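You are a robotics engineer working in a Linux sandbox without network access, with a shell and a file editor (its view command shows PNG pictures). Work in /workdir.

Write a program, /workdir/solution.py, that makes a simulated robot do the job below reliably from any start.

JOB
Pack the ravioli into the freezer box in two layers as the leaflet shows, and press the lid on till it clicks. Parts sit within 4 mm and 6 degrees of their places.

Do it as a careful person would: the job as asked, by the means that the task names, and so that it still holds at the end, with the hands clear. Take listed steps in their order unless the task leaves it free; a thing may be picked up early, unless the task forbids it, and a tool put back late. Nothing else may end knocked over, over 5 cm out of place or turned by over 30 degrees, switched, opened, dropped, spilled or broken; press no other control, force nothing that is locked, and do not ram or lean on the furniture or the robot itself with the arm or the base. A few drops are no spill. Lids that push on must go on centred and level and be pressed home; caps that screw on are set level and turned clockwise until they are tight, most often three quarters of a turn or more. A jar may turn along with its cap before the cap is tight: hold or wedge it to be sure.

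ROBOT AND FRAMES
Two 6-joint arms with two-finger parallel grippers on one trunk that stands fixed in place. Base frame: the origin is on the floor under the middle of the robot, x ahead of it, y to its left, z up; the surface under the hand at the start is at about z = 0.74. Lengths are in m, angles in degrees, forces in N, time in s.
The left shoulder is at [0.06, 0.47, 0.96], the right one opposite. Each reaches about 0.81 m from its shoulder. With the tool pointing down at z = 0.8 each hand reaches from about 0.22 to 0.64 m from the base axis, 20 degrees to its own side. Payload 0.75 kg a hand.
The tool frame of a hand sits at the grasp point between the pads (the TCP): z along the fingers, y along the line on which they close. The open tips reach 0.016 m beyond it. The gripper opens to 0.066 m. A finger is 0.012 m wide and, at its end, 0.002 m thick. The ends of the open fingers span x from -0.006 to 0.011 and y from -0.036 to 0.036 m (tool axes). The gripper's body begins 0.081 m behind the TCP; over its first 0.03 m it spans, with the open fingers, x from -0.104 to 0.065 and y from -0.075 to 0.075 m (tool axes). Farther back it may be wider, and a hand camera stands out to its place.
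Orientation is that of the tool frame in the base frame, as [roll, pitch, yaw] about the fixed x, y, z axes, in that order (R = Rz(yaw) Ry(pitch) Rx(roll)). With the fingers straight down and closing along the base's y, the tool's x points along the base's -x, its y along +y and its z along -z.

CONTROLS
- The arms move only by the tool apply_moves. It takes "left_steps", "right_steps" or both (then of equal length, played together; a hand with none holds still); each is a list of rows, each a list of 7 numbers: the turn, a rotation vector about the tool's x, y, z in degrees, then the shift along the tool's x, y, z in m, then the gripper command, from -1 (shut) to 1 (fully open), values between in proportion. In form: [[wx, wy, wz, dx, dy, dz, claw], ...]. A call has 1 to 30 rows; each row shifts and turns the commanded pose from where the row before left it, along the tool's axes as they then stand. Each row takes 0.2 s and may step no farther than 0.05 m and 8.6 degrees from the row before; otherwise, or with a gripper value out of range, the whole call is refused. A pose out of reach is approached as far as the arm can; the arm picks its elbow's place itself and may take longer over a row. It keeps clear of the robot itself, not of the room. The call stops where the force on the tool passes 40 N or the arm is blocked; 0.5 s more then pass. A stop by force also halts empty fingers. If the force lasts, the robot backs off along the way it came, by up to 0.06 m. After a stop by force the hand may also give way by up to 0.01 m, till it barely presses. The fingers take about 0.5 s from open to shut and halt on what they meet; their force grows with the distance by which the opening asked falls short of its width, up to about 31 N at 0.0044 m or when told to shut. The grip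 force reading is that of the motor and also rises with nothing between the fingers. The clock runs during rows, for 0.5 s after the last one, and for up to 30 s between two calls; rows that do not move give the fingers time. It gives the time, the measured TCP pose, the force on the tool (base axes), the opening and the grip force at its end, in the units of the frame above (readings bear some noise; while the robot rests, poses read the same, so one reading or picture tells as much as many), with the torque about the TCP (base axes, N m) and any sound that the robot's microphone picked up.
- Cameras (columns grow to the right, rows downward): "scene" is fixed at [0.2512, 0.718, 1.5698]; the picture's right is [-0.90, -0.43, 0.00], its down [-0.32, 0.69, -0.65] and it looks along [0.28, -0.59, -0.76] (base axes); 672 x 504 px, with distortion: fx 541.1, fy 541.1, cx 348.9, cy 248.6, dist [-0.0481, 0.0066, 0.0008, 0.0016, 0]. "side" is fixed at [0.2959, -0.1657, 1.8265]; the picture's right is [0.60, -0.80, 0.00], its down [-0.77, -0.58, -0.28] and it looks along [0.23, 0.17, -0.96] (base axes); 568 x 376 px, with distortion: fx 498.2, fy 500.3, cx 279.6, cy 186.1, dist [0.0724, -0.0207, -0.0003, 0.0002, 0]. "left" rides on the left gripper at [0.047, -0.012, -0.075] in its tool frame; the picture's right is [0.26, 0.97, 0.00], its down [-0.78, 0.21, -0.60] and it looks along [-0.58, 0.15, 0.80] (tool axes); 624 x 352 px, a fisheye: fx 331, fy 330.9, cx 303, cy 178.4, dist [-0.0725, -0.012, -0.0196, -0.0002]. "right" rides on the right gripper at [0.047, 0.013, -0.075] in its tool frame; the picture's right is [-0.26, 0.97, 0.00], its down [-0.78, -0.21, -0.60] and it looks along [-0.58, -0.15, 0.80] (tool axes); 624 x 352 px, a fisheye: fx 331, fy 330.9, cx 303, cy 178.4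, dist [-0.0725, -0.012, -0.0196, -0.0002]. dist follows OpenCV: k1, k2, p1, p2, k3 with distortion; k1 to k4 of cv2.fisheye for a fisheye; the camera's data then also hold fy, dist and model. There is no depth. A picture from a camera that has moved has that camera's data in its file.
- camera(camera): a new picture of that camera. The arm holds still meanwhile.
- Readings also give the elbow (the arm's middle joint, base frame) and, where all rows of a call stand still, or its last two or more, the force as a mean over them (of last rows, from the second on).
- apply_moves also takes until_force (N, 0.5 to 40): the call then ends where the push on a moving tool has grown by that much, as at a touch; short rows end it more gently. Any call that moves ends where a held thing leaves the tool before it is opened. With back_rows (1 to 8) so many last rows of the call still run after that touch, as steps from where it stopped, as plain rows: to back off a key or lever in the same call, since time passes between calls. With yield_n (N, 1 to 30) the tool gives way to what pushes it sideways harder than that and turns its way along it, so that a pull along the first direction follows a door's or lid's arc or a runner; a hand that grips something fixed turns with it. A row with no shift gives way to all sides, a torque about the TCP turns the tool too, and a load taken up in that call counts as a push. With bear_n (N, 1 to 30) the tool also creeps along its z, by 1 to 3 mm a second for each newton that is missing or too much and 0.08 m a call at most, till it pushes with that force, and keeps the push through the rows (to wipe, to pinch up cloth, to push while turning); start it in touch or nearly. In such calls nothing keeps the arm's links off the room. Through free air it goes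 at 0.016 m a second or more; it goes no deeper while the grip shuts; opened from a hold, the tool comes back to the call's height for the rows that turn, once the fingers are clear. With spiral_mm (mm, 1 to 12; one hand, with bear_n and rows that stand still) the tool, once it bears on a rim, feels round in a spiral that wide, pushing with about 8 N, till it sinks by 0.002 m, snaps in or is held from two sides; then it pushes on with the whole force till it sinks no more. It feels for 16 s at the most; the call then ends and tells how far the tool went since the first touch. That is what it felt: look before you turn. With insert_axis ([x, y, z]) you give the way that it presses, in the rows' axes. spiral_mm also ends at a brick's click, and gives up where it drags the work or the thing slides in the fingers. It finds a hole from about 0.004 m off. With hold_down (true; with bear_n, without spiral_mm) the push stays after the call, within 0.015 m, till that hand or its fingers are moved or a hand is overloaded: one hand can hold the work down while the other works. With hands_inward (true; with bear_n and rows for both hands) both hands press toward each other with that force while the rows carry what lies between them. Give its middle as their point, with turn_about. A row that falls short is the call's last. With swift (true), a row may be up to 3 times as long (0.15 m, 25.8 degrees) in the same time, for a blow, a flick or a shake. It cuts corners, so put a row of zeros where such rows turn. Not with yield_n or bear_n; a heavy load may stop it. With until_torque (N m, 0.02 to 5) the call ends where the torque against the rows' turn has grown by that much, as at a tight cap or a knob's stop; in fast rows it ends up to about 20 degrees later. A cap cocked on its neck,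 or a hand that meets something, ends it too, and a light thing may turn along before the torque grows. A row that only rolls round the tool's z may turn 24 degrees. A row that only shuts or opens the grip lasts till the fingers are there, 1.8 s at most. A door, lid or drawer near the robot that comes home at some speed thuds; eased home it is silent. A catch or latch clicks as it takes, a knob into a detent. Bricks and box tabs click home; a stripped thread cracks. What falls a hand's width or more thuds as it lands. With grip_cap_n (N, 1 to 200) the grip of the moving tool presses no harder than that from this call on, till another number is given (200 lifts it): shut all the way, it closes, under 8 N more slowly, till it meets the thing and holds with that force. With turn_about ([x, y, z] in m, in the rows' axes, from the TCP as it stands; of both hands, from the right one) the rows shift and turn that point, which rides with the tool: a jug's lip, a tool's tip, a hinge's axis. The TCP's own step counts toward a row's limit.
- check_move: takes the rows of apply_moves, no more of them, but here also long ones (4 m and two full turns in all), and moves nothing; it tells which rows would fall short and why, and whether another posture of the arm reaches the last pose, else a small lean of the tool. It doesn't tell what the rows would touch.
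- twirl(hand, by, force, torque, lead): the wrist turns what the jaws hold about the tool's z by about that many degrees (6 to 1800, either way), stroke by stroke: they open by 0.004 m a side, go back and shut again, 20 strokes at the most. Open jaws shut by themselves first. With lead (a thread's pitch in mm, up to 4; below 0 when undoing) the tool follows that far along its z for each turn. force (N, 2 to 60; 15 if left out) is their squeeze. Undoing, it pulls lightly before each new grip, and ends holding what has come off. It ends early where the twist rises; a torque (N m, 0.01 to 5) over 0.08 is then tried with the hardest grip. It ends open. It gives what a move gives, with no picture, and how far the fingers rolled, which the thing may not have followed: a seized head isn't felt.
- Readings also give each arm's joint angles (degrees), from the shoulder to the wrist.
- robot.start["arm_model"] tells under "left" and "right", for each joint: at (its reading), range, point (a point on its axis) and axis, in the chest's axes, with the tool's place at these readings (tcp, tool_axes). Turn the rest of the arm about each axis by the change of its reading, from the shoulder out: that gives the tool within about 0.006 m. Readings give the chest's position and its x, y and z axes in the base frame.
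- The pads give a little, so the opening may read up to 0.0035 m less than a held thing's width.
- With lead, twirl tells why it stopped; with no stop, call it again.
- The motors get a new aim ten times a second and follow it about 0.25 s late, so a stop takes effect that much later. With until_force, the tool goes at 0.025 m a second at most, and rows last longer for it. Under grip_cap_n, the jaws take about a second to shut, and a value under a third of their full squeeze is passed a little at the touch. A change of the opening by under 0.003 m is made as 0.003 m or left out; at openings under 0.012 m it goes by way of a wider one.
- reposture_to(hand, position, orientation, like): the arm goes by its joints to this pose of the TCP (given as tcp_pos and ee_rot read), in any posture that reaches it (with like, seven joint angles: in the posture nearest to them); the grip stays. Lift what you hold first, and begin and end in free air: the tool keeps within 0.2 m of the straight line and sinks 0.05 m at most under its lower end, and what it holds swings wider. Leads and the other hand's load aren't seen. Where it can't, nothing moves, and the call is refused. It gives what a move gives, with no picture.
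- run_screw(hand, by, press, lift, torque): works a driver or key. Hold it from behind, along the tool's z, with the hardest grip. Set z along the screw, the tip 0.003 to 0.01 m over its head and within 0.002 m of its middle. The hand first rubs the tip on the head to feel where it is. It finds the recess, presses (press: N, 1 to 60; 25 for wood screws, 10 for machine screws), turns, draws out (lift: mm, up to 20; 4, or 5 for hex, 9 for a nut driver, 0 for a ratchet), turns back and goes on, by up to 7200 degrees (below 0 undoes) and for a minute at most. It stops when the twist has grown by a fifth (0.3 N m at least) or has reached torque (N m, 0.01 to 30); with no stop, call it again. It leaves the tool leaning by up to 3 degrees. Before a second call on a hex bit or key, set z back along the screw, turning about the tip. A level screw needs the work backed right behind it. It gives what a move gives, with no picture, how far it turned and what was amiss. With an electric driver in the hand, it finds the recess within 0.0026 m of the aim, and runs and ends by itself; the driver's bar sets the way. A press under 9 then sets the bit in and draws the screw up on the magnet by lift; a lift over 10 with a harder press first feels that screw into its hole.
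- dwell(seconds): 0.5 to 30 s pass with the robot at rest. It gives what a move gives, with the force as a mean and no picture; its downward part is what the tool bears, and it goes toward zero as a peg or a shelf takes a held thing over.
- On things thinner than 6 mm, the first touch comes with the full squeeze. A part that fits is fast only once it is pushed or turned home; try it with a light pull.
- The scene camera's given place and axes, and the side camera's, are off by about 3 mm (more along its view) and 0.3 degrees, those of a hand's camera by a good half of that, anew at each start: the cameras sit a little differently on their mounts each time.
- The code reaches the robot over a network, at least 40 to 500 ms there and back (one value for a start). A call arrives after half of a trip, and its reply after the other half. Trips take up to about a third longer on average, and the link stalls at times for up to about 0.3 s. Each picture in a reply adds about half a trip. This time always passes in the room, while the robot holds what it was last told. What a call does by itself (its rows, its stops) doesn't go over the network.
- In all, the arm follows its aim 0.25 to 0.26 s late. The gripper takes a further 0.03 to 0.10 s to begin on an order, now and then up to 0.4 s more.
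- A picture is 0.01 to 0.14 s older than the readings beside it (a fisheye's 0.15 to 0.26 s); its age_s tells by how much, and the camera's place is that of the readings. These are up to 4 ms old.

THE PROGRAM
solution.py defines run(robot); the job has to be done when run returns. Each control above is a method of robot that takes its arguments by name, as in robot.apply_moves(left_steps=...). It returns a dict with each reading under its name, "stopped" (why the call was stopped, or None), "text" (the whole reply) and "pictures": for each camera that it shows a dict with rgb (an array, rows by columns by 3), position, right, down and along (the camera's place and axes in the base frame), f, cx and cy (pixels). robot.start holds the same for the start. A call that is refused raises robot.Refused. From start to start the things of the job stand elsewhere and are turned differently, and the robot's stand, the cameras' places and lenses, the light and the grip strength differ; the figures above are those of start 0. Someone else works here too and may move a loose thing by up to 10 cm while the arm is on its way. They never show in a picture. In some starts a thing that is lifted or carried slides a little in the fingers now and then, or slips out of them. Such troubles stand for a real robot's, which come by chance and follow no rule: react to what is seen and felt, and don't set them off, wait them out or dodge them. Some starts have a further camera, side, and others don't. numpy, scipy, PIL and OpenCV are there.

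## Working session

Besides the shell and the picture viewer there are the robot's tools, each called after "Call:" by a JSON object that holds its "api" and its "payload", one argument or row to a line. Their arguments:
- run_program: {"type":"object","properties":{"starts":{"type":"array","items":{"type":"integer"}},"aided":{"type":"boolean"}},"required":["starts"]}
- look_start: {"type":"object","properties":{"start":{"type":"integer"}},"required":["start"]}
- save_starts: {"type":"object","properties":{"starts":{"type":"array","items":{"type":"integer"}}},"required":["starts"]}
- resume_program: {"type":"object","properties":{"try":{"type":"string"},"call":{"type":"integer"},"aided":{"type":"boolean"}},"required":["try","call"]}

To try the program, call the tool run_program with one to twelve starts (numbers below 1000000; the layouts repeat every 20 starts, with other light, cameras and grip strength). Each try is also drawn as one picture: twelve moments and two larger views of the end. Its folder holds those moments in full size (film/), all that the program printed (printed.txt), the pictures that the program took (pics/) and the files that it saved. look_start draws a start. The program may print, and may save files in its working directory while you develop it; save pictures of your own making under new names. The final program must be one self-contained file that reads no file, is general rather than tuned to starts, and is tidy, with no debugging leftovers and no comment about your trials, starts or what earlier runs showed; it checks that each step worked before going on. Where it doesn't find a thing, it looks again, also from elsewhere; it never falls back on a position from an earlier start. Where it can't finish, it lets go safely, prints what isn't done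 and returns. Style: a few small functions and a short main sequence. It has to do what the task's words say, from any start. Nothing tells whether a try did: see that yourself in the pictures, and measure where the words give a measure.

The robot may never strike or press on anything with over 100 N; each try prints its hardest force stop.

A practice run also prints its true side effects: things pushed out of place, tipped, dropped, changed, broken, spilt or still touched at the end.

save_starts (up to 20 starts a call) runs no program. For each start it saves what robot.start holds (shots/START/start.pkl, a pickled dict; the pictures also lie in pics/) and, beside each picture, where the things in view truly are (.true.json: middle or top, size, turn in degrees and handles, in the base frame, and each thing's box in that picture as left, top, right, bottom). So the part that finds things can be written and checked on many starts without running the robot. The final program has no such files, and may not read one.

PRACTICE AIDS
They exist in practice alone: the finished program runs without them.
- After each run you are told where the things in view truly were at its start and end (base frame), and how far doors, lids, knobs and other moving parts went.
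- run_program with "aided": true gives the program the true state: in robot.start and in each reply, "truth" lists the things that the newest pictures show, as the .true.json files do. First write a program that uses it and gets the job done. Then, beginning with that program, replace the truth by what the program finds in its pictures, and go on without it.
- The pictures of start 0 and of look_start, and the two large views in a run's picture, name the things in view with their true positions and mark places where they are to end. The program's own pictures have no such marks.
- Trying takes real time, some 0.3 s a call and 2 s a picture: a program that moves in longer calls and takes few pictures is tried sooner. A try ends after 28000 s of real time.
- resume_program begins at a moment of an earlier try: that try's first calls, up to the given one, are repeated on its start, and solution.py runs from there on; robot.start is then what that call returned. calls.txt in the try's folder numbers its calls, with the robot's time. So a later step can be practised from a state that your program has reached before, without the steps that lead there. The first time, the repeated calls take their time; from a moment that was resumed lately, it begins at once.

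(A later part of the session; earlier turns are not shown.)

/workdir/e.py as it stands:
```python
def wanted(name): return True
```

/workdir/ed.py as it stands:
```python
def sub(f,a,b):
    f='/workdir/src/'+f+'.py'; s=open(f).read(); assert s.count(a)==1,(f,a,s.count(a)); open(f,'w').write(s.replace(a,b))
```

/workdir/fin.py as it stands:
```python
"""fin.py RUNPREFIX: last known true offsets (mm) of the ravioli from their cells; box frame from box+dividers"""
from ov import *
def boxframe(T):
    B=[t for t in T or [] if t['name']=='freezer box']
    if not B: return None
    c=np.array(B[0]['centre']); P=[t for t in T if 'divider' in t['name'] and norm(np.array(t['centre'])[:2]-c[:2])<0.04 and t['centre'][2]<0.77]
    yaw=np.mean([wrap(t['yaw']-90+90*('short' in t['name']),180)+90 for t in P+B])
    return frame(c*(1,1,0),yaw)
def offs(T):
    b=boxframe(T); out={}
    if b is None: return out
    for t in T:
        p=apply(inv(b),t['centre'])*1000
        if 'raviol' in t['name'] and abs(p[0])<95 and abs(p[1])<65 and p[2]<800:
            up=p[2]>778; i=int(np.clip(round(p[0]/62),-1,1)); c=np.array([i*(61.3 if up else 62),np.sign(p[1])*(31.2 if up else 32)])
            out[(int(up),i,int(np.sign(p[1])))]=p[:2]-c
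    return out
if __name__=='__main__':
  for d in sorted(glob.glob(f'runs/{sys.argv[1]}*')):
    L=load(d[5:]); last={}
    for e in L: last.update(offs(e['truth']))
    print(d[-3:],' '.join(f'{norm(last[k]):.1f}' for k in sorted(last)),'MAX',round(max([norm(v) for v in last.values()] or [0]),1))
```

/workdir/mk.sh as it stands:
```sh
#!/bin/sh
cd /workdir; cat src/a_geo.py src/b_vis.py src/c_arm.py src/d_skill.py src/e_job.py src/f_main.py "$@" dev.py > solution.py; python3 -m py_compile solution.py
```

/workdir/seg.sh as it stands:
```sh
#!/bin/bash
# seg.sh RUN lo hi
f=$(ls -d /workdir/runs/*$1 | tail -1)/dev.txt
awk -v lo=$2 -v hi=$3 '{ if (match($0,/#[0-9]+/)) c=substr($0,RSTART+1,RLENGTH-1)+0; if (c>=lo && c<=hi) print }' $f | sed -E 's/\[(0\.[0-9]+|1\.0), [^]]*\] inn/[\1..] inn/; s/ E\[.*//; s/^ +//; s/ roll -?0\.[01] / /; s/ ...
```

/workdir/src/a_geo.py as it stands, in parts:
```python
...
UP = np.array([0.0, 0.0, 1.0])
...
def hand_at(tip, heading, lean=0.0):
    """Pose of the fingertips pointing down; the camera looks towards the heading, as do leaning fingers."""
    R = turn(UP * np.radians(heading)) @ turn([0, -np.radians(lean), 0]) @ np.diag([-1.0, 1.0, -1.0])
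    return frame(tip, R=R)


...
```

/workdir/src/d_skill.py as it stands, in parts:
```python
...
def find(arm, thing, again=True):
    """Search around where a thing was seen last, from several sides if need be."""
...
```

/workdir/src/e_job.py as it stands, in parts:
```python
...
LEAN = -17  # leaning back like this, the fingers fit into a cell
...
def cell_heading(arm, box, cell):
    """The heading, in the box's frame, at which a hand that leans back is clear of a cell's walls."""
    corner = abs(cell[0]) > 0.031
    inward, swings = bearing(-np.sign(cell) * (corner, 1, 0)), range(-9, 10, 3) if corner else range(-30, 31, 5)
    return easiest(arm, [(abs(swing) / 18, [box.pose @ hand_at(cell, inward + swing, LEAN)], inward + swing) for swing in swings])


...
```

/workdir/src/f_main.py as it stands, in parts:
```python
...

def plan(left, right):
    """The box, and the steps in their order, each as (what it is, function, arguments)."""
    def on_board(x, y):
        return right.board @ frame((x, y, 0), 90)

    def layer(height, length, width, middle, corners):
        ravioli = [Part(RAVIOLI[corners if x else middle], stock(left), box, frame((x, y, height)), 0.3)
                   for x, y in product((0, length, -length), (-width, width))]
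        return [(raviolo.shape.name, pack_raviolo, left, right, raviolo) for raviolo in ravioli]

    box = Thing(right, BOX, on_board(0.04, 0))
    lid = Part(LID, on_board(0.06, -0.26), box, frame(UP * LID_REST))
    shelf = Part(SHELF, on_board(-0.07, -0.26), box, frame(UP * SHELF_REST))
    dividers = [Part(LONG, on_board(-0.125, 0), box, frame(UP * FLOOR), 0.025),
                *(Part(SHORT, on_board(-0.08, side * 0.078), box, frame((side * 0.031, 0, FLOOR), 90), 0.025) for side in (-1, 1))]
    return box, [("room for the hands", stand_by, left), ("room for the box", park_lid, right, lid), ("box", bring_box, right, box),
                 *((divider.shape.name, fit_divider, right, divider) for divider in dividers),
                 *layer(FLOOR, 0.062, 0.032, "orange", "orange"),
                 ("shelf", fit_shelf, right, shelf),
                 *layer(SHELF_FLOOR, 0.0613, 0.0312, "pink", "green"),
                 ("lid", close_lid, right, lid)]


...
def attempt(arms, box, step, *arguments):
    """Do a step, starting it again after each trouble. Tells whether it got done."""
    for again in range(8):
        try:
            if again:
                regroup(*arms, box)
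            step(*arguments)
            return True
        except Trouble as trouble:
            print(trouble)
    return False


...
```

```bash
cd /workdir && python3 - <<'E'
from ed import sub
sub('e_job','''    tips = place + np.clip(0.7 * (cell - place), -0.003, 0.003) + UP * 0.011
    return inv(raviolo.base) @ box.pose @ hand_at(tips, cell_heading(arm, box, cell), LEAN)
''','''    tips = place + np.clip(0.7 * (cell - place), -0.003, 0.003) + UP * max(0.0075, raviolo.place[2, 3] + 0.011 - z)
    return inv(raviolo.base) @ box.pose @ hand_at(tips, cell_heading(arm, box, cell), LEAN)
''')
sub('f_main','''    if right.load is not box:
        find(right, box)
''','''    if right.load is not box:
        with suppress(Trouble):  # a fallen part may hide it
            find(right, box)
''')
E
python3 t54.py 025 2>&1 | tail -30; python3 fin.py 025 | tail -12
cat > e3.py <<'E'
SEED=2
DROPS={'dividerr':(0.6,0.02,0.5)}
def wanted(name): return 'room' in name or 'box' in name or 'divider' in name
E
sed -i 's/for again in range(8):/for again in range(ATTEMPTS):/' src/f_main.py; sed -i 's/^def plan(left, right):/ATTEMPTS = 8  # at each step\n\n\ndef plan(left, right):/' src/f_main.py; echo "ATTEMPTS=3" >> e3.py; ./mk.sh inj.py e3.py
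```

```text
shelf
   25t120 [-0.5 -2.9] [-2.2 -2.7] [-3. -4.] 3 -270
   25t132 [ 0.1 -0.6] [-0.5 -0.2] [-3. -4.] 1 89
   25t134 [-0.7 -0.4] [-0.9 -0.2] [-3. -4.] 0 88
   25t136 [ 0.6 -2.3] [ 0.6 -2.3] [-4. -2.] 0 90
   25t138 [-0.4 -1.6] [-3.5 -3.6] [ 1. -1.] 2 90
   25t140 [-0.7 -0.7] [-1.2 -1.1] [ 0. -2.] 1 -269
   25t143 [-0.1  1.9] [0.5 1.4] [ 4. -2.] 1 -269
  mean [-0.2 -1. ] sd [0.4 1.4]
  mean [-1.  -1.3] sd [1.4 1.6]
  mean [-1.1 -2.7] sd [2.7 1.2]
lid
   25t120 [-1.1 -0.1] [-1.1  0. ] [7. 5.] 0 -270
   25t132 [-0.6  0.2] [-0.7  0.2] [6. 3.] 0 -270
   25t134 [ 5.6 -0. ] [ 5.2 -0. ] [0. 3.] 1 88
   25t136 [0.9 0.1] [0.9 0.1] [6. 4.] 0 -270
   25t143 [-0.2  2.1] [-0.5  1.9] [5. 1.] 1 -270
  mean [0.9 0.5] sd [2.4 0.8]
  mean [0.7 0.4] sd [2.3 0.8]
  mean [4.8 3.2] sd [2.5 1.3]
120 1.4 0.6 1.2 1.9 2.2 MAX 2.2
125 7.6 MAX 7.6
132 0.6 1.1 0.6 1.6 1.1 MAX 1.6
134 1.9 1.0 1.5 1.8 2.9 MAX 2.9
136 2.2 1.4 1.0 2.2 1.2 MAX 2.2
138 2.0 1.3 1.2 1.2 1.7 MAX 2.0
140 1.9 0.9 1.4 0.9 1.9 MAX 1.9
143 1.4 2.0 0.0 1.6 0.9 MAX 2.0
```

```bash
cd /workdir && cat t54.py | head -30; ./seg.sh 025_start132 488 505 190
```

```text
from fin import *
import re
np.set_printoptions(precision=1,suppress=True,linewidth=200)
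def hand(l):
    p=np.array(re.search(r'at \[(.*?)\]',l)[1].split(),float)/1000; hd,ln,ro=[float(re.search(k+r' (\S+)',l)[1]) for k in ('hd','lean','roll')]
    return hand_at(p,hd,ln)@frame(R=turn([np.radians(-ro),0,0]))
def tb(T,name='freezer box'):
    B=[t for t in T or [] if t['name']==name]; return np.array(B[0]['centre'])[:2]*1000 if B else None
R={'shelf':[],'lid':[]}
for d in sorted(sum([glob.glob(f'runs/{a}*') for a in sys.argv[1:]],[])):
    run=d[5:]; L=load(run); X=open(d+'/dev.txt').read().split('\n')
    for name in ('shelf','lid'):
        m=[i for i,l in enumerate(X) if l.startswith(f'== {name} call')]
        if not m: continue
        i=m[0]; i0=max(j for j in range(i) if X[j].startswith('== ')); c0=int(X[i0].split('call ')[1].split()[0]); c1=int(X[i].split('call ')[1].split()[0])
        g=[l for l in X[i0:i] if 'grip#' in l][-2]; cg=int(re.search(r'#(\d+)',g)[1]); H=hand(g)
        held=[e for e in L if e['shape']==name and 'cam' in e and e['pose'][2,3]<0.3 and c0<e['call']<cg][-2]['T']
        bel=(H@held)[:2,3]*1000
        after=[e for e in L if e['call']>=c1 and tb(e['truth']) is not None][0]['truth']
        tru=tb(after,'box shelf') if name=='shelf' else tb(after)
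        sp=[l for l in X[:i] if 'spot#' in l and ' box [' in l.replace('  ',' ') and 'TRUE' in l and int(re.search(r'#(\d+)',l)[1])<cg]
        def gauge(l): return np.array(re.search(r'box +\[(.*?)\]',l)[1].split(),float)[:2]-np.array(re.search(r'TRUE \[(.*?)\]',l)[1].split(),float)[:2]
        pre=[l for l in sp if int(re.search(r'#(\d+)',l)[1])<=c0][-1]; bl=sp[-1]
        b0=np.array(re.search(r'TRUE \[(.*?)\]',pre)[1].split(),float)[:2]
        if tru is None: continue
        tro=sum('does not' in l or 'slipped' in l or 'did not' in l for l in X[i0:i])
        R[name].append((run[1:3]+run[-4:],bel-tru-gauge(pre),bel-tru-gauge(bl),tb(after)-b0,tro,round(heading_of(H))))
for k,v in R.items():
    print(k)
    for r in v: print('  ',*r)
mv#488 r to [ 452.3 -652.6 755.4] hd -1.4 lean 0.0 off [-0.5 0.2 -0.7] r[-0.1 0.3 -0.1] F[1.1, -0.2, 0.7] st 0.00
grip#489 right 0.0000 {'grip_cap_n': 31} -> w 0.0133 F 27.5 at [ 452.1 -652.7 753.2] hd -1.4 lean -0.0 roll -0.4
mv#490 r to [ 452.1 -652.7 783.2] hd -1.4 lean -0.0 roll -0.4 off [0.6 1.2 0.7] r[0.4 0.1 0.2] F[-1.2, -0.7, -4.2] st 0.00
mv#492 r to [ 343.9 -614.5 911.8] hd -17.4 lean -0.0 off [-0.7 1.6 1.5] r[-0.2 -0.4 -0.1] F[3.3, -1.0, -0.8] st 0.00
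spot#493 box [ 545.9 -405.4 751.8] y90.5 [0.49..] inn[ 1.6 -1.2 -1.8] v2.8 TRUE [ 546 -403 779] y-89 t0
mv#494 r to [ 539.5 -411.4 854.7] hd -269.8 lean 4.9 roll -7.0 off [-0.6 -3.3 -3.5] r[-0.7 0.2 0.3] F[-1.0, -1.0, -0.8] st 0.00
mv#496 r to [ 539.5 -411.5 839.8] hd -269.7 lean 4.8 roll -7.0 off [-0.3 -0.3 -0.6] r[0. 0.2 0.1] F[1.2, -0.5, 1.1] st 0.00
mv#497 r to [ 539.5 -411.5 829.3] hd -269.7 lean 4.8 roll -7.0 off [-0.9 0.2 -0.5] r[ 0.1 0.1 -0.4] F[0.8, -0.3, 1.3] st 0.00
mv#498 r to [ 551.4 -400.1 812.3] hd -269.4 lean -0.2 off [ 0.4 -2.4 0.8] r[-0.2 -0.2 -0. ] F[-8.2, -1.2, 0.9] st 0.00
!! call 499 stopped: stopped in row 2 (right hand): the force on the tool changed by as much as was asked; the commanded pose now lies on the row's lin
mv#499 r to [ 550.4 -404. 808.8] hd -269.4 lean -0.2 off [1.4 1.7 3.6] r[ 0.1 -0.2 -0.1] F[1.1, 0.5, 3.6] st 0.00
!! call 500 heard: snap
!! call 500 text: ['heard: snap']
grip#502 right 0.0333 {} -> w 0.0333 F 0.1 at [ 551. -402.5 811.1] hd -269.5 lean 0.0 roll -1.2
mv#503 r to [ 551. -402.5 911.1] hd -269.5 lean 0.0 roll -1.2 off [-0.1 -0.5 -2.2] r[-0.1 0.6 -0.2] F[0.5, 0.7, -2.6] st 0.00
grip#504 right 0.0660 {} -> w 0.0661 F 0.1 at [ 551.3 -403. 910.3] hd -269.6 lean -0.1 roll -0.7
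== lid call 504 clock 977.1
The box is packed and its lid has clicked.
== FINAL
END clock 977.1
```

Call:
{"api": "run_program", "payload": {
  "starts": [143,120,138,125,134,136,139,141],
  "aided": true
}}

```text
start 143: the program ran to its end; ended at 218 s after 110 calls; force stops 0; side effects: none; picture: runs/026_start143/film.png
truly, at the start (base frame, m): freezer box middle [0.526, -0.173, 0.779], turned 63.0 degrees; long divider middle [0.35, -0.15, 0.763], turned -90.0 degrees; short divider middle [0.395, -0.072, 0.763], turned -90.0 degrees; short divider middle [0.395, -0.228, 0.763], turned -90.0 degrees; box shelf middle [0.397, -0.41, 0.765], turned -88.0 degrees; orange raviolo middle [0.364, 0.3, 0.757], turned 172.0 degrees; orange raviolo middle [0.303, -0.03, 0.757], turned 105.0 degrees; orange raviolo middle [0.527, 0.274, 0.761], turned -10.0 degrees; orange raviolo middle [0.559, 0.018, 0.761], turned 84.0 degrees; orange raviolo middle [0.445, 0.304, 0.756], turned -118.0 degrees; orange raviolo middle [0.66, 0.214, 0.749], turned -173.0 degrees; green raviolo middle [0.319, 0.188, 0.761], turned 17.0 degrees; pink raviolo middle [0.446, 0.019, 0.761], turned -26.0 degrees; green raviolo middle [0.616, 0.086, 0.761], turned -109.0 degrees; green raviolo middle [0.348, 0.057, 0.761], turned -13.0 degrees; pink raviolo middle [0.447, 0.184, 0.761], turned -178.0 degrees
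truly, at the end (base frame, m): freezer box middle [0.545, -0.437, 0.779], turned 90.0 degrees; long divider middle [0.562, -0.453, 0.784], turned -64.0 degrees; short divider middle [0.395, -0.074, 0.763], turned -90.0 degrees; short divider middle [0.395, -0.228, 0.763], turned -90.0 degrees; box shelf middle [0.397, -0.41, 0.765], turned -88.0 degrees; orange raviolo middle [0.364, 0.3, 0.757], turned 171.0 degrees; orange raviolo middle [0.303, -0.03, 0.757], turned 105.0 degrees; orange raviolo middle [0.527, 0.274, 0.761], turned -10.0 degrees; orange raviolo middle [0.559, 0.018, 0.761], turned 84.0 degrees; orange raviolo middle [0.445, 0.305, 0.756], turned -118.0 degrees; orange raviolo middle [0.66, 0.214, 0.749], turned -173.0 degrees; green raviolo middle [0.319, 0.188, 0.761], turned 17.0 degrees; pink raviolo middle [0.446, 0.019, 0.761], turned -26.0 degrees; green raviolo middle [0.616, 0.086, 0.761], turned -109.0 degrees; green raviolo middle [0.348, 0.057, 0.761], turned -13.0 degrees; pink raviolo middle [0.447, 0.184, 0.761], turned -178.0 degrees
[43]    INJECT long divider right at [ 542. -485.  850.] in box frame [-47.   8.  98.]
[45] the long divider slipped out of the fingers
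[63] the long divider was not found
[98] the long divider does not go down
[109] Not done: long divider, short divider, short divider, orange raviolo, orange raviolo, orange raviolo, orange raviolo, orange raviolo, orange raviolo, shelf, pink raviolo, pink raviolo, green raviolo, green raviolo, green raviolo, green raviolo, lid
[110] END clock 217.7

start 120: the program ran to its end; ended at 194 s after 112 calls; force stops 0; side effects: none; picture: runs/026_start120/film.png
truly, at the start (base frame, m): freezer box middle [0.575, 0.0, 0.779], turned -90.0 degrees; long divider middle [0.4, 0.0, 0.763], turned -90.0 degrees; short divider middle [0.445, 0.078, 0.763], turned -90.0 degrees; short divider middle [0.445, -0.078, 0.763], turned -90.0 degrees; box shelf middle [0.447, -0.26, 0.765], turned -88.0 degrees; orange raviolo middle [0.489, 0.452, 0.757], turned -160.0 degrees; orange raviolo middle [0.544, 0.244, 0.761], turned 120.0 degrees; orange raviolo middle [0.735, 0.334, 0.749], turned -34.0 degrees; orange raviolo middle [0.629, 0.168, 0.761], turned -177.0 degrees; orange raviolo middle [0.524, 0.355, 0.761], turned -66.0 degrees; orange raviolo middle [0.605, 0.321, 0.761], turned 90.0 degrees; green raviolo middle [0.382, 0.254, 0.761], turned 86.0 degrees; pink raviolo middle [0.516, 0.16, 0.761], turned -31.0 degrees; green raviolo middle [0.65, 0.248, 0.761], turned -51.0 degrees; green raviolo middle [0.388, 0.178, 0.761], turned -20.0 degrees; pink raviolo middle [0.378, 0.366, 0.761], turned 53.0 degrees
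truly, at the end (base frame, m): freezer box middle [0.592, -0.298, 0.779], turned -90.0 degrees; long divider middle [0.592, -0.297, 0.767], turned -90.0 degrees; short divider middle [0.445, 0.078, 0.763], turned -90.0 degrees; short divider middle [0.464, -0.125, 0.76], turned -132.0 degrees; box shelf middle [0.447, -0.26, 0.765], turned -88.0 degrees; orange raviolo middle [0.489, 0.452, 0.757], turned -160.0 degrees; orange raviolo middle [0.544, 0.244, 0.761], turned 120.0 degrees; orange raviolo middle [0.735, 0.334, 0.749], turned -34.0 degrees; orange raviolo middle [0.629, 0.168, 0.761], turned -177.0 degrees; orange raviolo middle [0.524, 0.355, 0.761], turned -66.0 degrees; orange raviolo middle [0.605, 0.321, 0.761], turned 90.0 degrees; green raviolo middle [0.382, 0.254, 0.761], turned 86.0 degrees; pink raviolo middle [0.516, 0.16, 0.761], turned -31.0 degrees; green raviolo middle [0.65, 0.248, 0.761], turned -51.0 degrees; green raviolo middle [0.388, 0.178, 0.761], turned -20.0 degrees; pink raviolo middle [0.378, 0.366, 0.761], turned 54.0 degrees
[74]    INJECT short divider right at [ 471. -166.  854.] in box frame [130. 129. 103.]
[76] the short divider slipped out of the fingers
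[94] the short divider was not found
[105] the short divider is not where it was
[111] Not done: short divider, short divider, orange raviolo, orange raviolo, orange raviolo, orange raviolo, orange raviolo, orange raviolo, shelf, pink raviolo, pink raviolo, green raviolo, green raviolo, green raviolo, green raviolo, lid
[112] END clock 193.4

start 138: the program ran to its end; ended at 192 s after 101 calls; force stops 0; side effects: none; picture: runs/026_start138/film.png
truly, at the start (base frame, m): freezer box middle [0.503, 0.071, 0.779], turned -98.0 degrees; long divider middle [0.35, 0.05, 0.763], turned -90.0 degrees; short divider middle [0.395, 0.128, 0.763], turned -90.0 degrees; short divider middle [0.395, -0.028, 0.763], turned -90.0 degrees; box shelf middle [0.397, -0.21, 0.765], turned -88.0 degrees; orange raviolo middle [0.35, 0.443, 0.761], turned 90.0 degrees; orange raviolo middle [0.484, 0.499, 0.757], turned 106.0 degrees; orange raviolo middle [0.594, 0.542, 0.749], turned 7.0 degrees; orange raviolo middle [0.566, 0.228, 0.761], turned -178.0 degrees; orange raviolo middle [0.301, 0.314, 0.756], turned 78.0 degrees; orange raviolo middle [0.673, 0.506, 0.749], turned -163.0 degrees; green raviolo middle [0.521, 0.314, 0.761], turned 112.0 degrees; pink raviolo middle [0.494, 0.22, 0.761], turned -166.0 degrees; green raviolo middle [0.62, 0.309, 0.761], turned 126.0 degrees; green raviolo middle [0.346, 0.201, 0.761], turned 0.0 degrees; pink raviolo middle [0.418, 0.478, 0.761], turned -4.0 degrees
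truly, at the end (base frame, m): freezer box middle [0.558, -0.254, 0.779], turned -91.0 degrees; long divider middle [0.557, -0.253, 0.767], turned -91.0 degrees; short divider middle [0.395, 0.128, 0.763], turned -90.0 degrees; short divider middle [0.384, -0.026, 0.757], turned -90.0 degrees; box shelf middle [0.397, -0.21, 0.765], turned -88.0 degrees; orange raviolo middle [0.35, 0.443, 0.761], turned 90.0 degrees; orange raviolo middle [0.484, 0.499, 0.757], turned 106.0 degrees; orange raviolo middle [0.594, 0.542, 0.749], turned 7.0 degrees; orange raviolo middle [0.566, 0.228, 0.761], turned -178.0 degrees; orange raviolo middle [0.301, 0.314, 0.756], turned 79.0 degrees; orange raviolo middle [0.673, 0.506, 0.749], turned -163.0 degrees; green raviolo middle [0.521, 0.314, 0.761], turned 112.0 degrees; pink raviolo middle [0.494, 0.22, 0.761], turned -166.0 degrees; green raviolo middle [0.62, 0.309, 0.761], turned 126.0 degrees; green raviolo middle [0.346, 0.201, 0.761], turned 0.0 degrees; pink raviolo middle [0.418, 0.478, 0.761], turned -4.0 degrees
[73]    INJECT short divider right at [383. -43. 823.] in box frame [202. 166.  71.]
[75] the short divider slipped out of the fingers
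[85] the short divider is not where it was
[94] the short divider is not where it was
[100] Not done: short divider, short divider, orange raviolo, orange raviolo, orange raviolo, orange raviolo, orange raviolo, orange raviolo, shelf, pink raviolo, pink raviolo, green raviolo, green raviolo, green raviolo, green raviolo, lid
[101] END clock 191.1

start 125: the program ran to its end; ended at 279 s after 161 calls; force stops 0; side effects: none; picture: runs/026_start125/film.png
truly, at the start (base frame, m): freezer box middle [0.459, -0.087, 0.779], turned 78.0 degrees; long divider middle [0.3, -0.05, 0.763], turned -90.0 degrees; short divider middle [0.345, 0.028, 0.763], turned -90.0 degrees; short divider middle [0.345, -0.128, 0.763], turned -90.0 degrees; box shelf middle [0.347, -0.31, 0.765], turned -88.0 degrees; orange raviolo middle [0.283, 0.308, 0.761], turned 160.0 degrees; orange raviolo middle [0.392, 0.311, 0.761], turned 13.0 degrees; orange raviolo middle [0.56, 0.423, 0.749], turned 121.0 degrees; orange raviolo middle [0.557, 0.093, 0.761], turned 72.0 degrees; orange raviolo middle [0.474, 0.274, 0.761], turned -66.0 degrees; orange raviolo middle [0.632, 0.221, 0.749], turned 7.0 degrees; green raviolo middle [0.315, 0.22, 0.761], turned -135.0 degrees; pink raviolo middle [0.396, 0.119, 0.761], turned -26.0 degrees; green raviolo middle [0.55, 0.198, 0.761], turned -51.0 degrees; green raviolo middle [0.285, 0.104, 0.761], turned -23.0 degrees; pink raviolo middle [0.462, 0.385, 0.761], turned 143.0 degrees
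truly, at the end (base frame, m): freezer box middle [0.498, -0.348, 0.779], turned 89.0 degrees; long divider middle [0.498, -0.349, 0.767], turned -91.0 degrees; short divider middle [0.497, -0.38, 0.767], turned 178.0 degrees; short divider middle [0.334, -0.128, 0.757], turned -90.0 degrees; box shelf middle [0.347, -0.31, 0.765], turned -88.0 degrees; orange raviolo middle [0.284, 0.308, 0.761], turned 160.0 degrees; orange raviolo middle [0.393, 0.311, 0.761], turned 13.0 degrees; orange raviolo middle [0.56, 0.423, 0.749], turned 121.0 degrees; orange raviolo middle [0.558, 0.093, 0.761], turned 72.0 degrees; orange raviolo middle [0.475, 0.274, 0.761], turned -66.0 degrees; orange raviolo middle [0.632, 0.221, 0.749], turned 7.0 degrees; green raviolo middle [0.316, 0.22, 0.761], turned -135.0 degrees; pink raviolo middle [0.397, 0.119, 0.761], turned -26.0 degrees; green raviolo middle [0.551, 0.198, 0.761], turned -51.0 degrees; green raviolo middle [0.286, 0.104, 0.761], turned -23.0 degrees; pink raviolo middle [0.463, 0.385, 0.761], turned 143.0 degrees
[74]    INJECT short divider right at [ 349. -141.  855.] in box frame [195. 152. 103.]
[76] the short divider slipped out of the fingers
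[124] the short divider was not found
[139] the short divider was not found
[154] the short divider was not found
[160] Not done: short divider, orange raviolo, orange raviolo, orange raviolo, orange raviolo, orange raviolo, orange raviolo, shelf, pink raviolo, pink raviolo, green raviolo, green raviolo, green raviolo, green raviolo, lid
[161] END clock 279.3

start 134: the program ran to its end; ended at 189 s after 109 calls; force stops 0; side effects: none; picture: runs/026_start134/film.png
truly, at the start (base frame, m): freezer box middle [0.475, -0.1, 0.779], turned -90.0 degrees; long divider middle [0.3, -0.1, 0.763], turned -90.0 degrees; short divider middle [0.345, -0.022, 0.763], turned -90.0 degrees; short divider middle [0.345, -0.178, 0.763], turned -90.0 degrees; box shelf middle [0.347, -0.36, 0.765], turned -88.0 degrees; orange raviolo middle [0.292, 0.297, 0.761], turned 22.0 degrees; orange raviolo middle [0.39, 0.329, 0.761], turned -45.0 degrees; orange raviolo middle [0.54, 0.398, 0.749], turned 50.0 degrees; orange raviolo middle [0.55, 0.07, 0.761], turned -29.0 degrees; orange raviolo middle [0.472, 0.239, 0.761], turned 122.0 degrees; orange raviolo middle [0.649, 0.22, 0.749], turned -74.0 degrees; green raviolo middle [0.419, 0.156, 0.761], turned 58.0 degrees; pink raviolo middle [0.415, 0.05, 0.761], turned -9.0 degrees; green raviolo middle [0.55, 0.148, 0.761], turned -51.0 degrees; green raviolo middle [0.303, 0.086, 0.761], turned -54.0 degrees; pink raviolo middle [0.281, 0.181, 0.761], turned -50.0 degrees
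truly, at the end (base frame, m): freezer box middle [0.501, -0.393, 0.779], turned -90.0 degrees; long divider middle [0.502, -0.393, 0.767], turned -90.0 degrees; short divider middle [0.345, -0.022, 0.763], turned -90.0 degrees; short divider middle [0.36, -0.22, 0.76], turned -112.0 degrees; box shelf middle [0.347, -0.36, 0.765], turned -88.0 degrees; orange raviolo middle [0.292, 0.297, 0.761], turned 22.0 degrees; orange raviolo middle [0.39, 0.329, 0.761], turned -45.0 degrees; orange raviolo middle [0.54, 0.398, 0.749], turned 50.0 degrees; orange raviolo middle [0.55, 0.07, 0.761], turned -29.0 degrees; orange raviolo middle [0.472, 0.239, 0.761], turned 122.0 degrees; orange raviolo middle [0.649, 0.22, 0.749], turned -74.0 degrees; green raviolo middle [0.419, 0.156, 0.761], turned 58.0 degrees; pink raviolo middle [0.415, 0.05, 0.761], turned -9.0 degrees; green raviolo middle [0.55, 0.148, 0.761], turned -51.0 degrees; green raviolo middle [0.303, 0.086, 0.761], turned -54.0 degrees; pink raviolo middle [0.281, 0.181, 0.761], turned -50.0 degrees
[71]    INJECT short divider right at [ 364. -251.  852.] in box frame [142. 139. 100.]
[73] the short divider slipped out of the fingers
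[83] the short divider is not where it was
[102] the short divider is not where it was
[108] Not done: short divider, short divider, orange raviolo, orange raviolo, orange raviolo, orange raviolo, orange raviolo, orange raviolo, shelf, pink raviolo, pink raviolo, green raviolo, green raviolo, green raviolo, green raviolo, lid
[109] END clock 188.5

start 136: the program ran to its end; ended at 259 s after 132 calls; force stops 0; side effects: none; picture: runs/026_start136/film.png
truly, at the start (base frame, m): freezer box middle [0.48, -0.03, 0.779], turned -105.0 degrees; long divider middle [0.3, 0.0, 0.763], turned -90.0 degrees; short divider middle [0.345, 0.078, 0.763], turned -90.0 degrees; short divider middle [0.345, -0.078, 0.763], turned -90.0 degrees; box shelf middle [0.347, -0.26, 0.765], turned -88.0 degrees; orange raviolo middle [0.428, 0.431, 0.761], turned 75.0 degrees; orange raviolo middle [0.296, 0.244, 0.761], turned 169.0 degrees; orange raviolo middle [0.544, 0.486, 0.749], turned 100.0 degrees; orange raviolo middle [0.55, 0.17, 0.761], turned -29.0 degrees; orange raviolo middle [0.474, 0.324, 0.761], turned -66.0 degrees; orange raviolo middle [0.548, 0.32, 0.761], turned -29.0 degrees; green raviolo middle [0.286, 0.314, 0.761], turned -110.0 degrees; pink raviolo middle [0.396, 0.169, 0.761], turned -26.0 degrees; green raviolo middle [0.55, 0.248, 0.761], turned -51.0 degrees; green raviolo middle [0.473, 0.171, 0.761], turned -17.0 degrees; pink raviolo middle [0.326, 0.408, 0.761], turned 125.0 degrees
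truly, at the end (base frame, m): freezer box middle [0.506, -0.308, 0.779], turned -91.0 degrees; long divider middle [0.505, -0.307, 0.767], turned -91.0 degrees; short divider middle [0.506, -0.276, 0.767], turned 179.0 degrees; short divider middle [0.505, -0.338, 0.767], turned 179.0 degrees; box shelf middle [0.347, -0.26, 0.765], turned -88.0 degrees; orange raviolo middle [0.428, 0.431, 0.761], turned 75.0 degrees; orange raviolo middle [0.296, 0.244, 0.761], turned 169.0 degrees; orange raviolo middle [0.544, 0.486, 0.749], turned 100.0 degrees; orange raviolo middle [0.55, 0.17, 0.761], turned -29.0 degrees; orange raviolo middle [0.474, 0.324, 0.761], turned -66.0 degrees; orange raviolo middle [0.548, 0.32, 0.761], turned -29.0 degrees; green raviolo middle [0.286, 0.314, 0.761], turned -110.0 degrees; pink raviolo middle [0.396, 0.169, 0.761], turned -26.0 degrees; green raviolo middle [0.55, 0.248, 0.761], turned -51.0 degrees; green raviolo middle [0.473, 0.171, 0.761], turned -17.0 degrees; pink raviolo middle [0.326, 0.408, 0.761], turned 125.0 degrees
[50] the long divider does not go down
[131] The box is packed and its lid has clicked.
[132] END clock 257.9

start 139: the program ran to its end; ended at 316 s after 174 calls; force stops 0; side effects: none; picture: runs/026_start139/film.png
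truly, at the start (base frame, m): freezer box middle [0.535, 0.003, 0.779], turned -168.0 degrees; long divider middle [0.35, 0.0, 0.763], turned -90.0 degrees; short divider middle [0.395, 0.078, 0.763], turned -90.0 degrees; short divider middle [0.395, -0.078, 0.763], turned -90.0 degrees; box shelf middle [0.397, -0.26, 0.765], turned -88.0 degrees; orange raviolo middle [0.354, 0.371, 0.761], turned 157.0 degrees; orange raviolo middle [0.481, 0.247, 0.761], turned 108.0 degrees; orange raviolo middle [0.673, 0.35, 0.749], turned -10.0 degrees; orange raviolo middle [0.607, 0.141, 0.761], turned -62.0 degrees; orange raviolo middle [0.438, 0.447, 0.758], turned -178.0 degrees; orange raviolo middle [0.603, 0.407, 0.761], turned -107.0 degrees; green raviolo middle [0.33, 0.263, 0.761], turned 67.0 degrees; pink raviolo middle [0.446, 0.169, 0.761], turned -26.0 degrees; green raviolo middle [0.665, 0.25, 0.749], turned -99.0 degrees; green raviolo middle [0.529, 0.141, 0.761], turned 168.0 degrees; pink raviolo middle [0.3, 0.129, 0.756], turned -91.0 degrees
truly, at the end (base frame, m): freezer box middle [0.551, -0.304, 0.779], turned -88.0 degrees; long divider middle [0.55, -0.305, 0.767], turned -88.0 degrees; short divider middle [0.451, -0.242, 0.797], turned -167.0 degrees; short divider middle [0.551, -0.335, 0.767], turned -177.0 degrees; box shelf middle [0.397, -0.26, 0.765], turned -88.0 degrees; orange raviolo middle [0.354, 0.371, 0.761], turned 157.0 degrees; orange raviolo middle [0.481, 0.247, 0.761], turned 108.0 degrees; orange raviolo middle [0.673, 0.35, 0.749], turned -10.0 degrees; orange raviolo middle [0.607, 0.141, 0.761], turned -62.0 degrees; orange raviolo middle [0.438, 0.447, 0.758], turned -178.0 degrees; orange raviolo middle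 [0.603, 0.407, 0.761], turned -107.0 degrees; green raviolo middle [0.33, 0.263, 0.761], turned 67.0 degrees; pink raviolo middle [0.446, 0.169, 0.761], turned -26.0 degrees; green raviolo middle [0.665, 0.25, 0.749], turned -99.0 degrees; green raviolo middle [0.529, 0.141, 0.761], turned 168.0 degrees; pink raviolo middle [0.3, 0.129, 0.756], turned -91.0 degrees
[42]    INJECT long divider right at [ 539. -332.  852.] in box frame [-33.  19. 100.]
[44] the long divider slipped out of the fingers
[95]    INJECT short divider right at [ 468. -339.  853.] in box frame [-30.  80. 101.]
[97] the short divider slipped out of the fingers
[144]    INJECT short divider right at [ 463. -254.  855.] in box frame [ 56.  81. 103.]
[146] the short divider slipped out of the fingers
[158] the short divider is not where it was
[167] the short divider is not where it was
[173] Not done: short divider, orange raviolo, orange raviolo, orange raviolo, orange raviolo, orange raviolo, orange raviolo, shelf, pink raviolo, pink raviolo, green raviolo, green raviolo, green raviolo, green raviolo, lid
[174] END clock 315.7

start 141: the program ran to its end; ended at 220 s after 117 calls; force stops 0; side effects: none; picture: runs/026_start141/film.png
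truly, at the start (base frame, m): freezer box middle [0.526, -0.02, 0.779], turned 21.0 degrees; long divider middle [0.345, 0.003, 0.763], turned -90.0 degrees; short divider middle [0.39, 0.081, 0.763], turned -90.0 degrees; short divider middle [0.389, -0.075, 0.763], turned -90.0 degrees; box shelf middle [0.391, -0.257, 0.765], turned -88.0 degrees; orange raviolo middle [0.511, 0.399, 0.761], turned -1.0 degrees; orange raviolo middle [0.359, 0.395, 0.761], turned -35.0 degrees; orange raviolo middle [0.676, 0.429, 0.749], turned -26.0 degrees; orange raviolo middle [0.58, 0.17, 0.761], turned 118.0 degrees; orange raviolo middle [0.398, 0.263, 0.761], turned 140.0 degrees; orange raviolo middle [0.578, 0.367, 0.761], turned 5.0 degrees; green raviolo middle [0.295, 0.254, 0.756], turned 89.0 degrees; pink raviolo middle [0.47, 0.176, 0.761], turned 28.0 degrees; green raviolo middle [0.596, 0.25, 0.761], turned -51.0 degrees; green raviolo middle [0.331, 0.148, 0.761], turned 110.0 degrees; pink raviolo middle [0.505, 0.274, 0.761], turned -133.0 degrees
truly, at the end (base frame, m): freezer box middle [0.541, -0.293, 0.779], turned 90.0 degrees; long divider middle [0.542, -0.292, 0.767], turned -90.0 degrees; short divider middle [0.39, 0.081, 0.763], turned -90.0 degrees; short divider middle [0.445, -0.231, 0.789], turned -155.0 degrees; box shelf middle [0.391, -0.257, 0.765], turned -88.0 degrees; orange raviolo middle [0.511, 0.399, 0.761], turned -1.0 degrees; orange raviolo middle [0.359, 0.395, 0.761], turned -35.0 degrees; orange raviolo middle [0.676, 0.429, 0.749], turned -26.0 degrees; orange raviolo middle [0.58, 0.17, 0.761], turned 118.0 degrees; orange raviolo middle [0.398, 0.263, 0.761], turned 140.0 degrees; orange raviolo middle [0.578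, 0.367, 0.761], turned 5.0 degrees; green raviolo middle [0.295, 0.254, 0.756], turned 89.0 degrees; pink raviolo middle [0.47, 0.176, 0.761], turned 28.0 degrees; green raviolo middle [0.596, 0.25, 0.761], turned -51.0 degrees; green raviolo middle [0.331, 0.148, 0.761], turned 110.0 degrees; pink raviolo middle [0.505, 0.274, 0.761], turned -133.0 degrees
[78]    INJECT short divider right at [ 437. -257.  855.] in box frame [ 37. 104. 103.]
[80] the short divider slipped out of the fingers
[94] the short divider is not where it was
[110] the short divider was not found
[116] Not done: short divider, short divider, orange raviolo, orange raviolo, orange raviolo, orange raviolo, orange raviolo, orange raviolo, shelf, pink raviolo, pink raviolo, green raviolo, green raviolo, green raviolo, green raviolo, lid
[117] END clock 219.5
```

```bash
cd /workdir; ./seg.sh 026_start136 36 66 190 | grep -v "mv#.* l "; ./seg.sh 026_start143 45 100 170 | grep -v "mv#.* l " | grep -v "mv#[456]"
```

```text
mv#36 r to [290.1 6.7 763.8] hd -269.6 lean -0.0 off [ 0.9 -0.4 1.2] r[ 0.1 -0. 0.1] F[1.1, 0.7, 2.1] st 0.00
grip#37 right 0.0000 {'grip_cap_n': 31} -> w 0.0022 F 33.1 at [290.5 5. 762.1] hd -269.5 lean -0.4 roll -0.0
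mv#38 r to [290.5 5. 792.1] hd -269.5 lean -0.4 off [0.6 1. 1.2] r[ 0. -0. 0.] F[0.3, -0.1, -2.8] st 0.00
mv#40 r to [ 498.5 -357.8 836.2] hd -269.7 lean -0.4 off [-3.8 -0.3 -5.6] r[ 1.3 0.6 -0.3] F[0.4, 0.5, 0.6] st 0.00
spot#41 box [ 497. -298.2 751.6] y89.5 [0.58..] inn[-0.4 -2.3 -0.2] v0.6 TRUE [ 501 -310 779] y-91 t0
mv#42 r to [ 497.6 -299.8 826.1] hd -252.5 lean -0.4 off [1.4 0.4 1.2] r[-0.2 -0.4 0.1] F[1.4, 0.9, 1.5] st 0.00
spot#43 box [ 496.5 -297.9 751.7] y89.8 [0.51..] inn[-0.8 0.1 0.1] v0.6 TRUE [ 501 -310 779] y-91 t0
mv#44 r to [ 497.1 -299.5 821.2] hd -252.2 lean -0.4 off [-0.2 1.1 -0.3] r[0. 0.2 0.2] F[-0.5, 0.0, 2.0] st 0.00
mv#45 r to [ 496.6 -299.6 798.2] hd 89.8 lean -0.4 off [ 2.7 -0.2 1.6] r[ 0.2 -0.2 0.1] F[-1.0, -0.1, 1.6] st 0.00
spot#46 box [ 496.4 -297.8 751.7] y89.9 [0.5..] inn[-0.3 0.1 -0.1] v0.6 TRUE [ 501 -310 779] y-91 t0
mv#47 r to [ 496.4 -299.5 792.3] hd 89.9 lean -0.4 off [-0.6 -1.5 -1.7] r[-0. 0.2 -0.4] F[-0.3, -0.5, 0.7] st 0.00
mv#48 r to [ 496.4 -299.5 792.3] hd 89.9 lean -0.4 off [-0. -1. -0.2] r[-0.1 0.3 -0.3] F[-0.9, -0.1, -1.3] st 0.00
mv#49 r to [ 496.4 -299.5 792.3] hd 89.9 lean -0.4 off [-0.5 0.1 0.8] r[-0.1 -0. 0.3] F[4.9, 2.4, -1.1] st 0.00
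!! call 50 stopped: stopped in row 8 (right hand): the force on the tool changed by as much as was asked; the commanded pose now lies on the row's lin
mv#50 r to [ 496.4 -299.5 766.3] hd 89.9 lean -0.4 off [ 0.1 -0. 10.9] r[-0. -0.4 0.3] F[-1.0, -0.3, -0.2] st 0.00
the long divider does not go down
mv#51 r to [ 496.5 -299.5 855. ] hd -269.9 lean -0.4 roll -0.2 off [1.7 1.5 5. ] r[ 0.3 -0.5 0.5] F[1.2, 1.3, -1.6] st 0.00
mv#53 r to [ 444. -318.5 872.6] hd 21.5 lean -0.0 off [-0.2 0.6 1.5] r[ 0.2 -0.4 -0. ] F[5.0, 1.4, -0.3] st 0.00
spot#54 box [ 498.6 -297.2 752. ] y90.1 [0.79..] inn[2.4 0.6 0. ] v0.6 TRUE [ 503 -308 779] y-91 t0
mv#55 r to [ 499. -359. 836.5] hd -269.7 lean -0.8 off [ 0.8 -0.9 -0.5] r[-0.2 0.2 0. ] F[0.9, 1.6, 1.2] st 0.00
spot#56 box [ 499.1 -296.5 751.9] y90.2 [0.63..] inn[ 0.2 0.7 -0.2] v0.5 TRUE [ 503 -308 779] y-91 t0
mv#57 r to [ 499.7 -298.2 826.4] hd -251.4 lean -1.0 off [ 1.2 -1.5 -0.8] r[-0.2 -0.1 -0.2] F[0.6, -0.1, 1.5] st 0.00
spot#58 box [ 499.2 -296.5 751.9] y90.2 [0.53..] inn[ 0.1 0.1 -0.1] v0.5 TRUE [ 503 -308 779] y-91 t0
mv#59 r to [ 499.8 -298.3 821.3] hd -251.3 lean -1.1 off [ 0.2 -0.7 0.3] r[-0.1 0.1 -0.1] F[0.5, 0.1, 1.7] st 0.00
mv#60 r to [ 499.2 -298.4 798.3] hd -269.3 lean -1.1 off [1.2 1.9 2.6] r[ 0.1 -0. 0.3] F[-3.4, -2.3, 0.5] st 0.00
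spot#61 box [ 499.2 -296.5 751.9] y90.1 [0.46..] inn[ 0.1 0.3 -0.1] v0.5 TRUE [ 504 -306 779] y-91 t0
mv#62 r to [ 499.2 -298.4 792.3] hd -269.3 lean -1.2 roll 0.2 off [-0.3 0.4 -1.5] r[ 0.1 -0. 0.2] F[1.3, 0.8, 2.7] st 0.00
mv#63 r to [ 499.2 -298.4 792.3] hd -269.3 lean -1.2 roll 0.2 off [ 0.4 -1.4 -0.1] r[-0.4 -0.1 -0. ] F[-2.1, -1.3, -1.1] st 0.00
mv#64 r to [ 499.2 -298.4 792.3] hd -269.3 lean -1.2 roll 0.2 off [ 2.9 -0.1 0.4] r[ 0. -0.5 -0. ] F[4.4, 1.7, 0.4] st 0.00
mv#65 r to [ 499.2 -298.4 792.3] hd -269.3 lean -1.2 roll 0.2 off [-0.8 -0.8 -1.2] r[ 0.1 -0. -0. ] F[5.6, 1.3, -1.6] st 0.00
mv#66 r to [ 499.2 -298.4 792.3] hd -269.3 lean -1.2 roll 0.2 off [-1.7 -1.2 -0.7] r[-0.1 0.2 0. ] F[-2.4, 0.0, -0.6] st 0.00
grip#46 right 0.0050 {} -> w 0.0061 F 0.0 at [ 542.2 -485.1 850.5] hd -269.9 lean 0.4 roll 0.5
grip#48 right 0.0660 {} -> w 0.0659 F 0.0 at [ 546.5 -485.8 860.4] hd -269.8 lean 0.6 roll 0.1
spot#51 box [ 550.3 -437.7 751.8] y89.9 [0.73..] inn[ 0.1 0.5 -0.5] v0.7 TRUE [ 542 -439 779] y90 t0
spot#53 long divider NOT SEEN [ 542.2 -485.4 755.8] y90.1 [0.05..] inn[5.3 0.3 9.7] vinf TRUE [ 559 -455 784] y-64 t88
spot#55 long divider NOT SEEN [ 542.2 -485.4 755.8] y90.1 [0.06..] inn[ 5.7 -5.9 0.3] vinf TRUE [ 559 -455 784] y-64 t88
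spot#57 long divider NOT SEEN [ 542.2 -485.4 755.8] y90.1 [0.1..] inn[1.4 0.7 5.4] vinf TRUE [ 559 -455 784] y-64 t88
spot#59 long divider NOT SEEN [ 542.2 -485.4 755.8] y90.1 [0.8..] inn[21. 10.3 35. ] vinf TRUE [ 559 -455 784] y-64 t88
spot#61 long divider NOT SEEN [ 542.2 -485.4 755.8] y90.1 [0.1..] inn[4.2 0.4 8.1] vinf TRUE [ 559 -455 784] y-64 t88
spot#63 long divider NOT SEEN [ 542.2 -485.4 755.8] y90.1 [0.06..] inn[ 7.7 1.4 11.7] vinf TRUE [ 559 -455 784] y-64 t88
the long divider was not found
spot#66 box [ 550.4 -437.6 751.9] y89.9 [0.73..] inn[-0.1 -0. -0.3] v0.8 TRUE [ 542 -439 779] y90 t0
spot#68 long divider NOT SEEN [ 542.2 -485.4 755.9] y90.1 [0.05..] inn[ 7.1 1.2 10.4] vinf TRUE [ 559 -455 784] y-64 t88
spot#70 long divider NOT SEEN [ 542.2 -485.4 755.9] y90.1 [0.06..] inn[ 9.7 -7.4 4. ] vinf TRUE [ 559 -455 784] y-64 t88
mv#71 r to [ 452. -343.6 989.9] hd -44.9 lean -0.0 off [-0.2 -3.3 -0.4] r[-0.5 0.1 0.2] F[-4.3, -1.2, -1.4] st 0.00
spot#72 long divider NOT SEEN [ 542.2 -485.4 755.9] y90.1 [0.12..] inn[ 7.4 -8. 14.9] vinf TRUE [ 559 -455 784] y-64 t88
mv#73 r to [ 355.6 -501.7 1052.9] hd 20.1 lean -0.0 off [-4.2 2.7 1. ] r[ 0.5 -0.6 -0.1] F[3.1, -0.6, 0.0] st 0.00
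spot#74 long divider [ 403.5 -126.3 749.7] t[9.9 0.4] y93.3 [0.85..] inn[-138.6 358.8 -6.3] v10.3 TRUE [ 559 -455 784] y-64 t88
mv#75 r to [ 338.1 -157. 893.8] hd -16.7 lean -0.0 off [ 3.2 -4.6 -6.2] r[-1.2 0.2 0. ] F[-2.1, -2.7, -0.1] st 0.00
spot#76 long divider [ 400.9 -132.4 755. ] t[ 6. -0.8] y92.8 [0.81] inn[-2.5 -6.3 5.2] v2.3 TRUE [ 559 -455 784] y-64 t88
misfit long divider [305.1 149.8 -0.9] t[-0.8 -6. ] y2.9
mv#77 r to [ 400. -139.4 821.6] hd -267.3 lean 6.0 roll -1.1 off [-1.1 0.6 -0.9] r[-0.1 -0.2 0.2] F[0.3, 0.5, 1.3] st 0.00
spot#78 long divider [ 402. -131.2 753. ] t[ 2.7 -1.5] y91.0 [0.74] inn[ 1.6 1.6 -1.9] v1.9 TRUE [ 559 -455 784] y-64 t88
mv#79 r to [ 401.2 -132.6 782.9] hd -269.0 lean 2.7 roll -1.6 off [ 3.2 -0.4 1.9] r[-0. -0.2 -0.1] F[-2.1, -4.0, 0.8] st 0.00
spot#80 long divider [ 401.9 -130.9 753.4] t[ 2.3 -1.6] y90.8 [0.72..] inn[-0.1 0.4 0.4] v1.9 TRUE [ 559 -455 784] y-64 t88
mv#81 r to [ 401.6 -131.4 765.3] hd -269.2 lean 2.3 roll -1.6 off [-1.9 -1.5 -2. ] r[-0.4 0.5 0.1] F[-1.1, 0.0, 1.2] st 0.00
mv#82 r to [ 401.6 -131.4 765.3] hd -269.2 lean 2.3 roll -1.6 off [-0.3 0.2 -0.3] r[ 0.1 -0. 0.1] F[2.3, 1.9, -1.5] st 0.00
grip#83 right 0.0000 {'grip_cap_n': 31} -> w 0.0019 F 25.8 at [ 401.1 -130. 766.1] hd -269.1 lean 2.5 roll -1.9
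mv#84 r to [ 401.1 -130. 796.1] hd -269.1 lean 2.5 roll -1.9 off [ 0.8 0.1 -0.1] r[-0. -0.1 -0.1] F[-0.5, 0.1, -2.9] st 0.00
mv#86 r to [ 550.4 -496.2 838.7] hd 89.9 lean 0.2 off [-3.4 3.5 -5.5] r[ 1.1 0.6 -0. ] F[0.6, -0.3, 2.7] st 0.00
spot#87 box [ 550. -437.9 751.8] y89.7 [0.54..] inn[-0.5 -0.2 -0.3] v0.6 TRUE [ 542 -439 779] y90 t0
mv#88 r to [ 549.7 -436.5 828.6] hd -252.3 lean 0.2 off [-0.9 -1.2 0. ] r[-0.2 0.1 0.1] F[1.4, 0.2, 2.1] st 0.00
spot#89 box [ 550. -437.9 751.7] y89.7 [0.51..] inn[-0.2 -0.1 -0.1] v0.6 TRUE [ 542 -439 779] y90 t0
mv#90 r to [ 549.7 -436.5 823.5] hd -252.3 lean 0.2 off [-0.9 0.9 -0.9] r[-0.1 -0. -0. ] F[-0.9, -0.4, 2.3] st 0.00
mv#91 r to [ 550.1 -436.5 800.5] hd 89.7 lean 0.2 off [3. 1.2 1.7] r[-0.1 -0.3 0.4] F[-2.6, -0.9, 2.4] st 0.00
spot#92 box [ 549.8 -437.8 751.7] y89.7 [0.41..] inn[ 0.1 0.3 -0.2] v0.6 TRUE [ 543 -438 779] y90 t0
mv#93 r to [ 549.9 -436.4 794.5] hd 89.6 lean 0.2 off [-1.1 1.7 0.1] r[ 0.3 -0.2 -0.8] F[-0.2, -0.1, 2.7] st 0.00
mv#94 r to [ 549.9 -436.4 794.5] hd 89.6 lean 0.2 off [-1.1 0.9 -1.3] r[-0.1 0.4 0.5] F[-4.1, -0.3, 1.5] st 0.00
mv#95 r to [ 549.9 -436.4 794.5] hd 89.6 lean 0.2 off [-1.9 0.7 -1.3] r[-0.1 0.6 0.4] F[3.1, -0.5, -1.5] st 0.00
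mv#96 r to [ 549.9 -436.4 794.5] hd 89.6 lean 0.2 off [-1. 0.4 -1.3] r[ 0.1 0.4 -0. ] F[4.1, 0.3, -1.2] st 0.00
mv#97 r to [ 549.9 -436.4 794.5] hd 89.6 lean 0.2 off [ 0.6 -0.5 -1. ] r[-0.1 -0.1 -0. ] F[6.8, 0.3, -1.9] st 0.00
!! call 98 stopped: stopped in row 5 (right hand): the force on the tool changed by as much as was asked; the commanded pose now lies on the row's lin
mv#98 r to [ 549.9 -436.4 768.5] hd 89.6 lean 0.2 off [ 4.1 -0. 24. ] r[ 0.1 -1.3 0.3] F[-0.7, 0.4, 1.9] st 0.00
the long divider does not go down
grip#99 left 0.0709 {} -> w 0.0659 F 0.1 at [429.2 219.1 944.8] hd -34.1 lean -1.8 roll 0.4
```

```bash
cd /workdir && ./mk.sh e.py && rm -rf old/src10 && cp -r src old/src10
```

```text
(no output)
```

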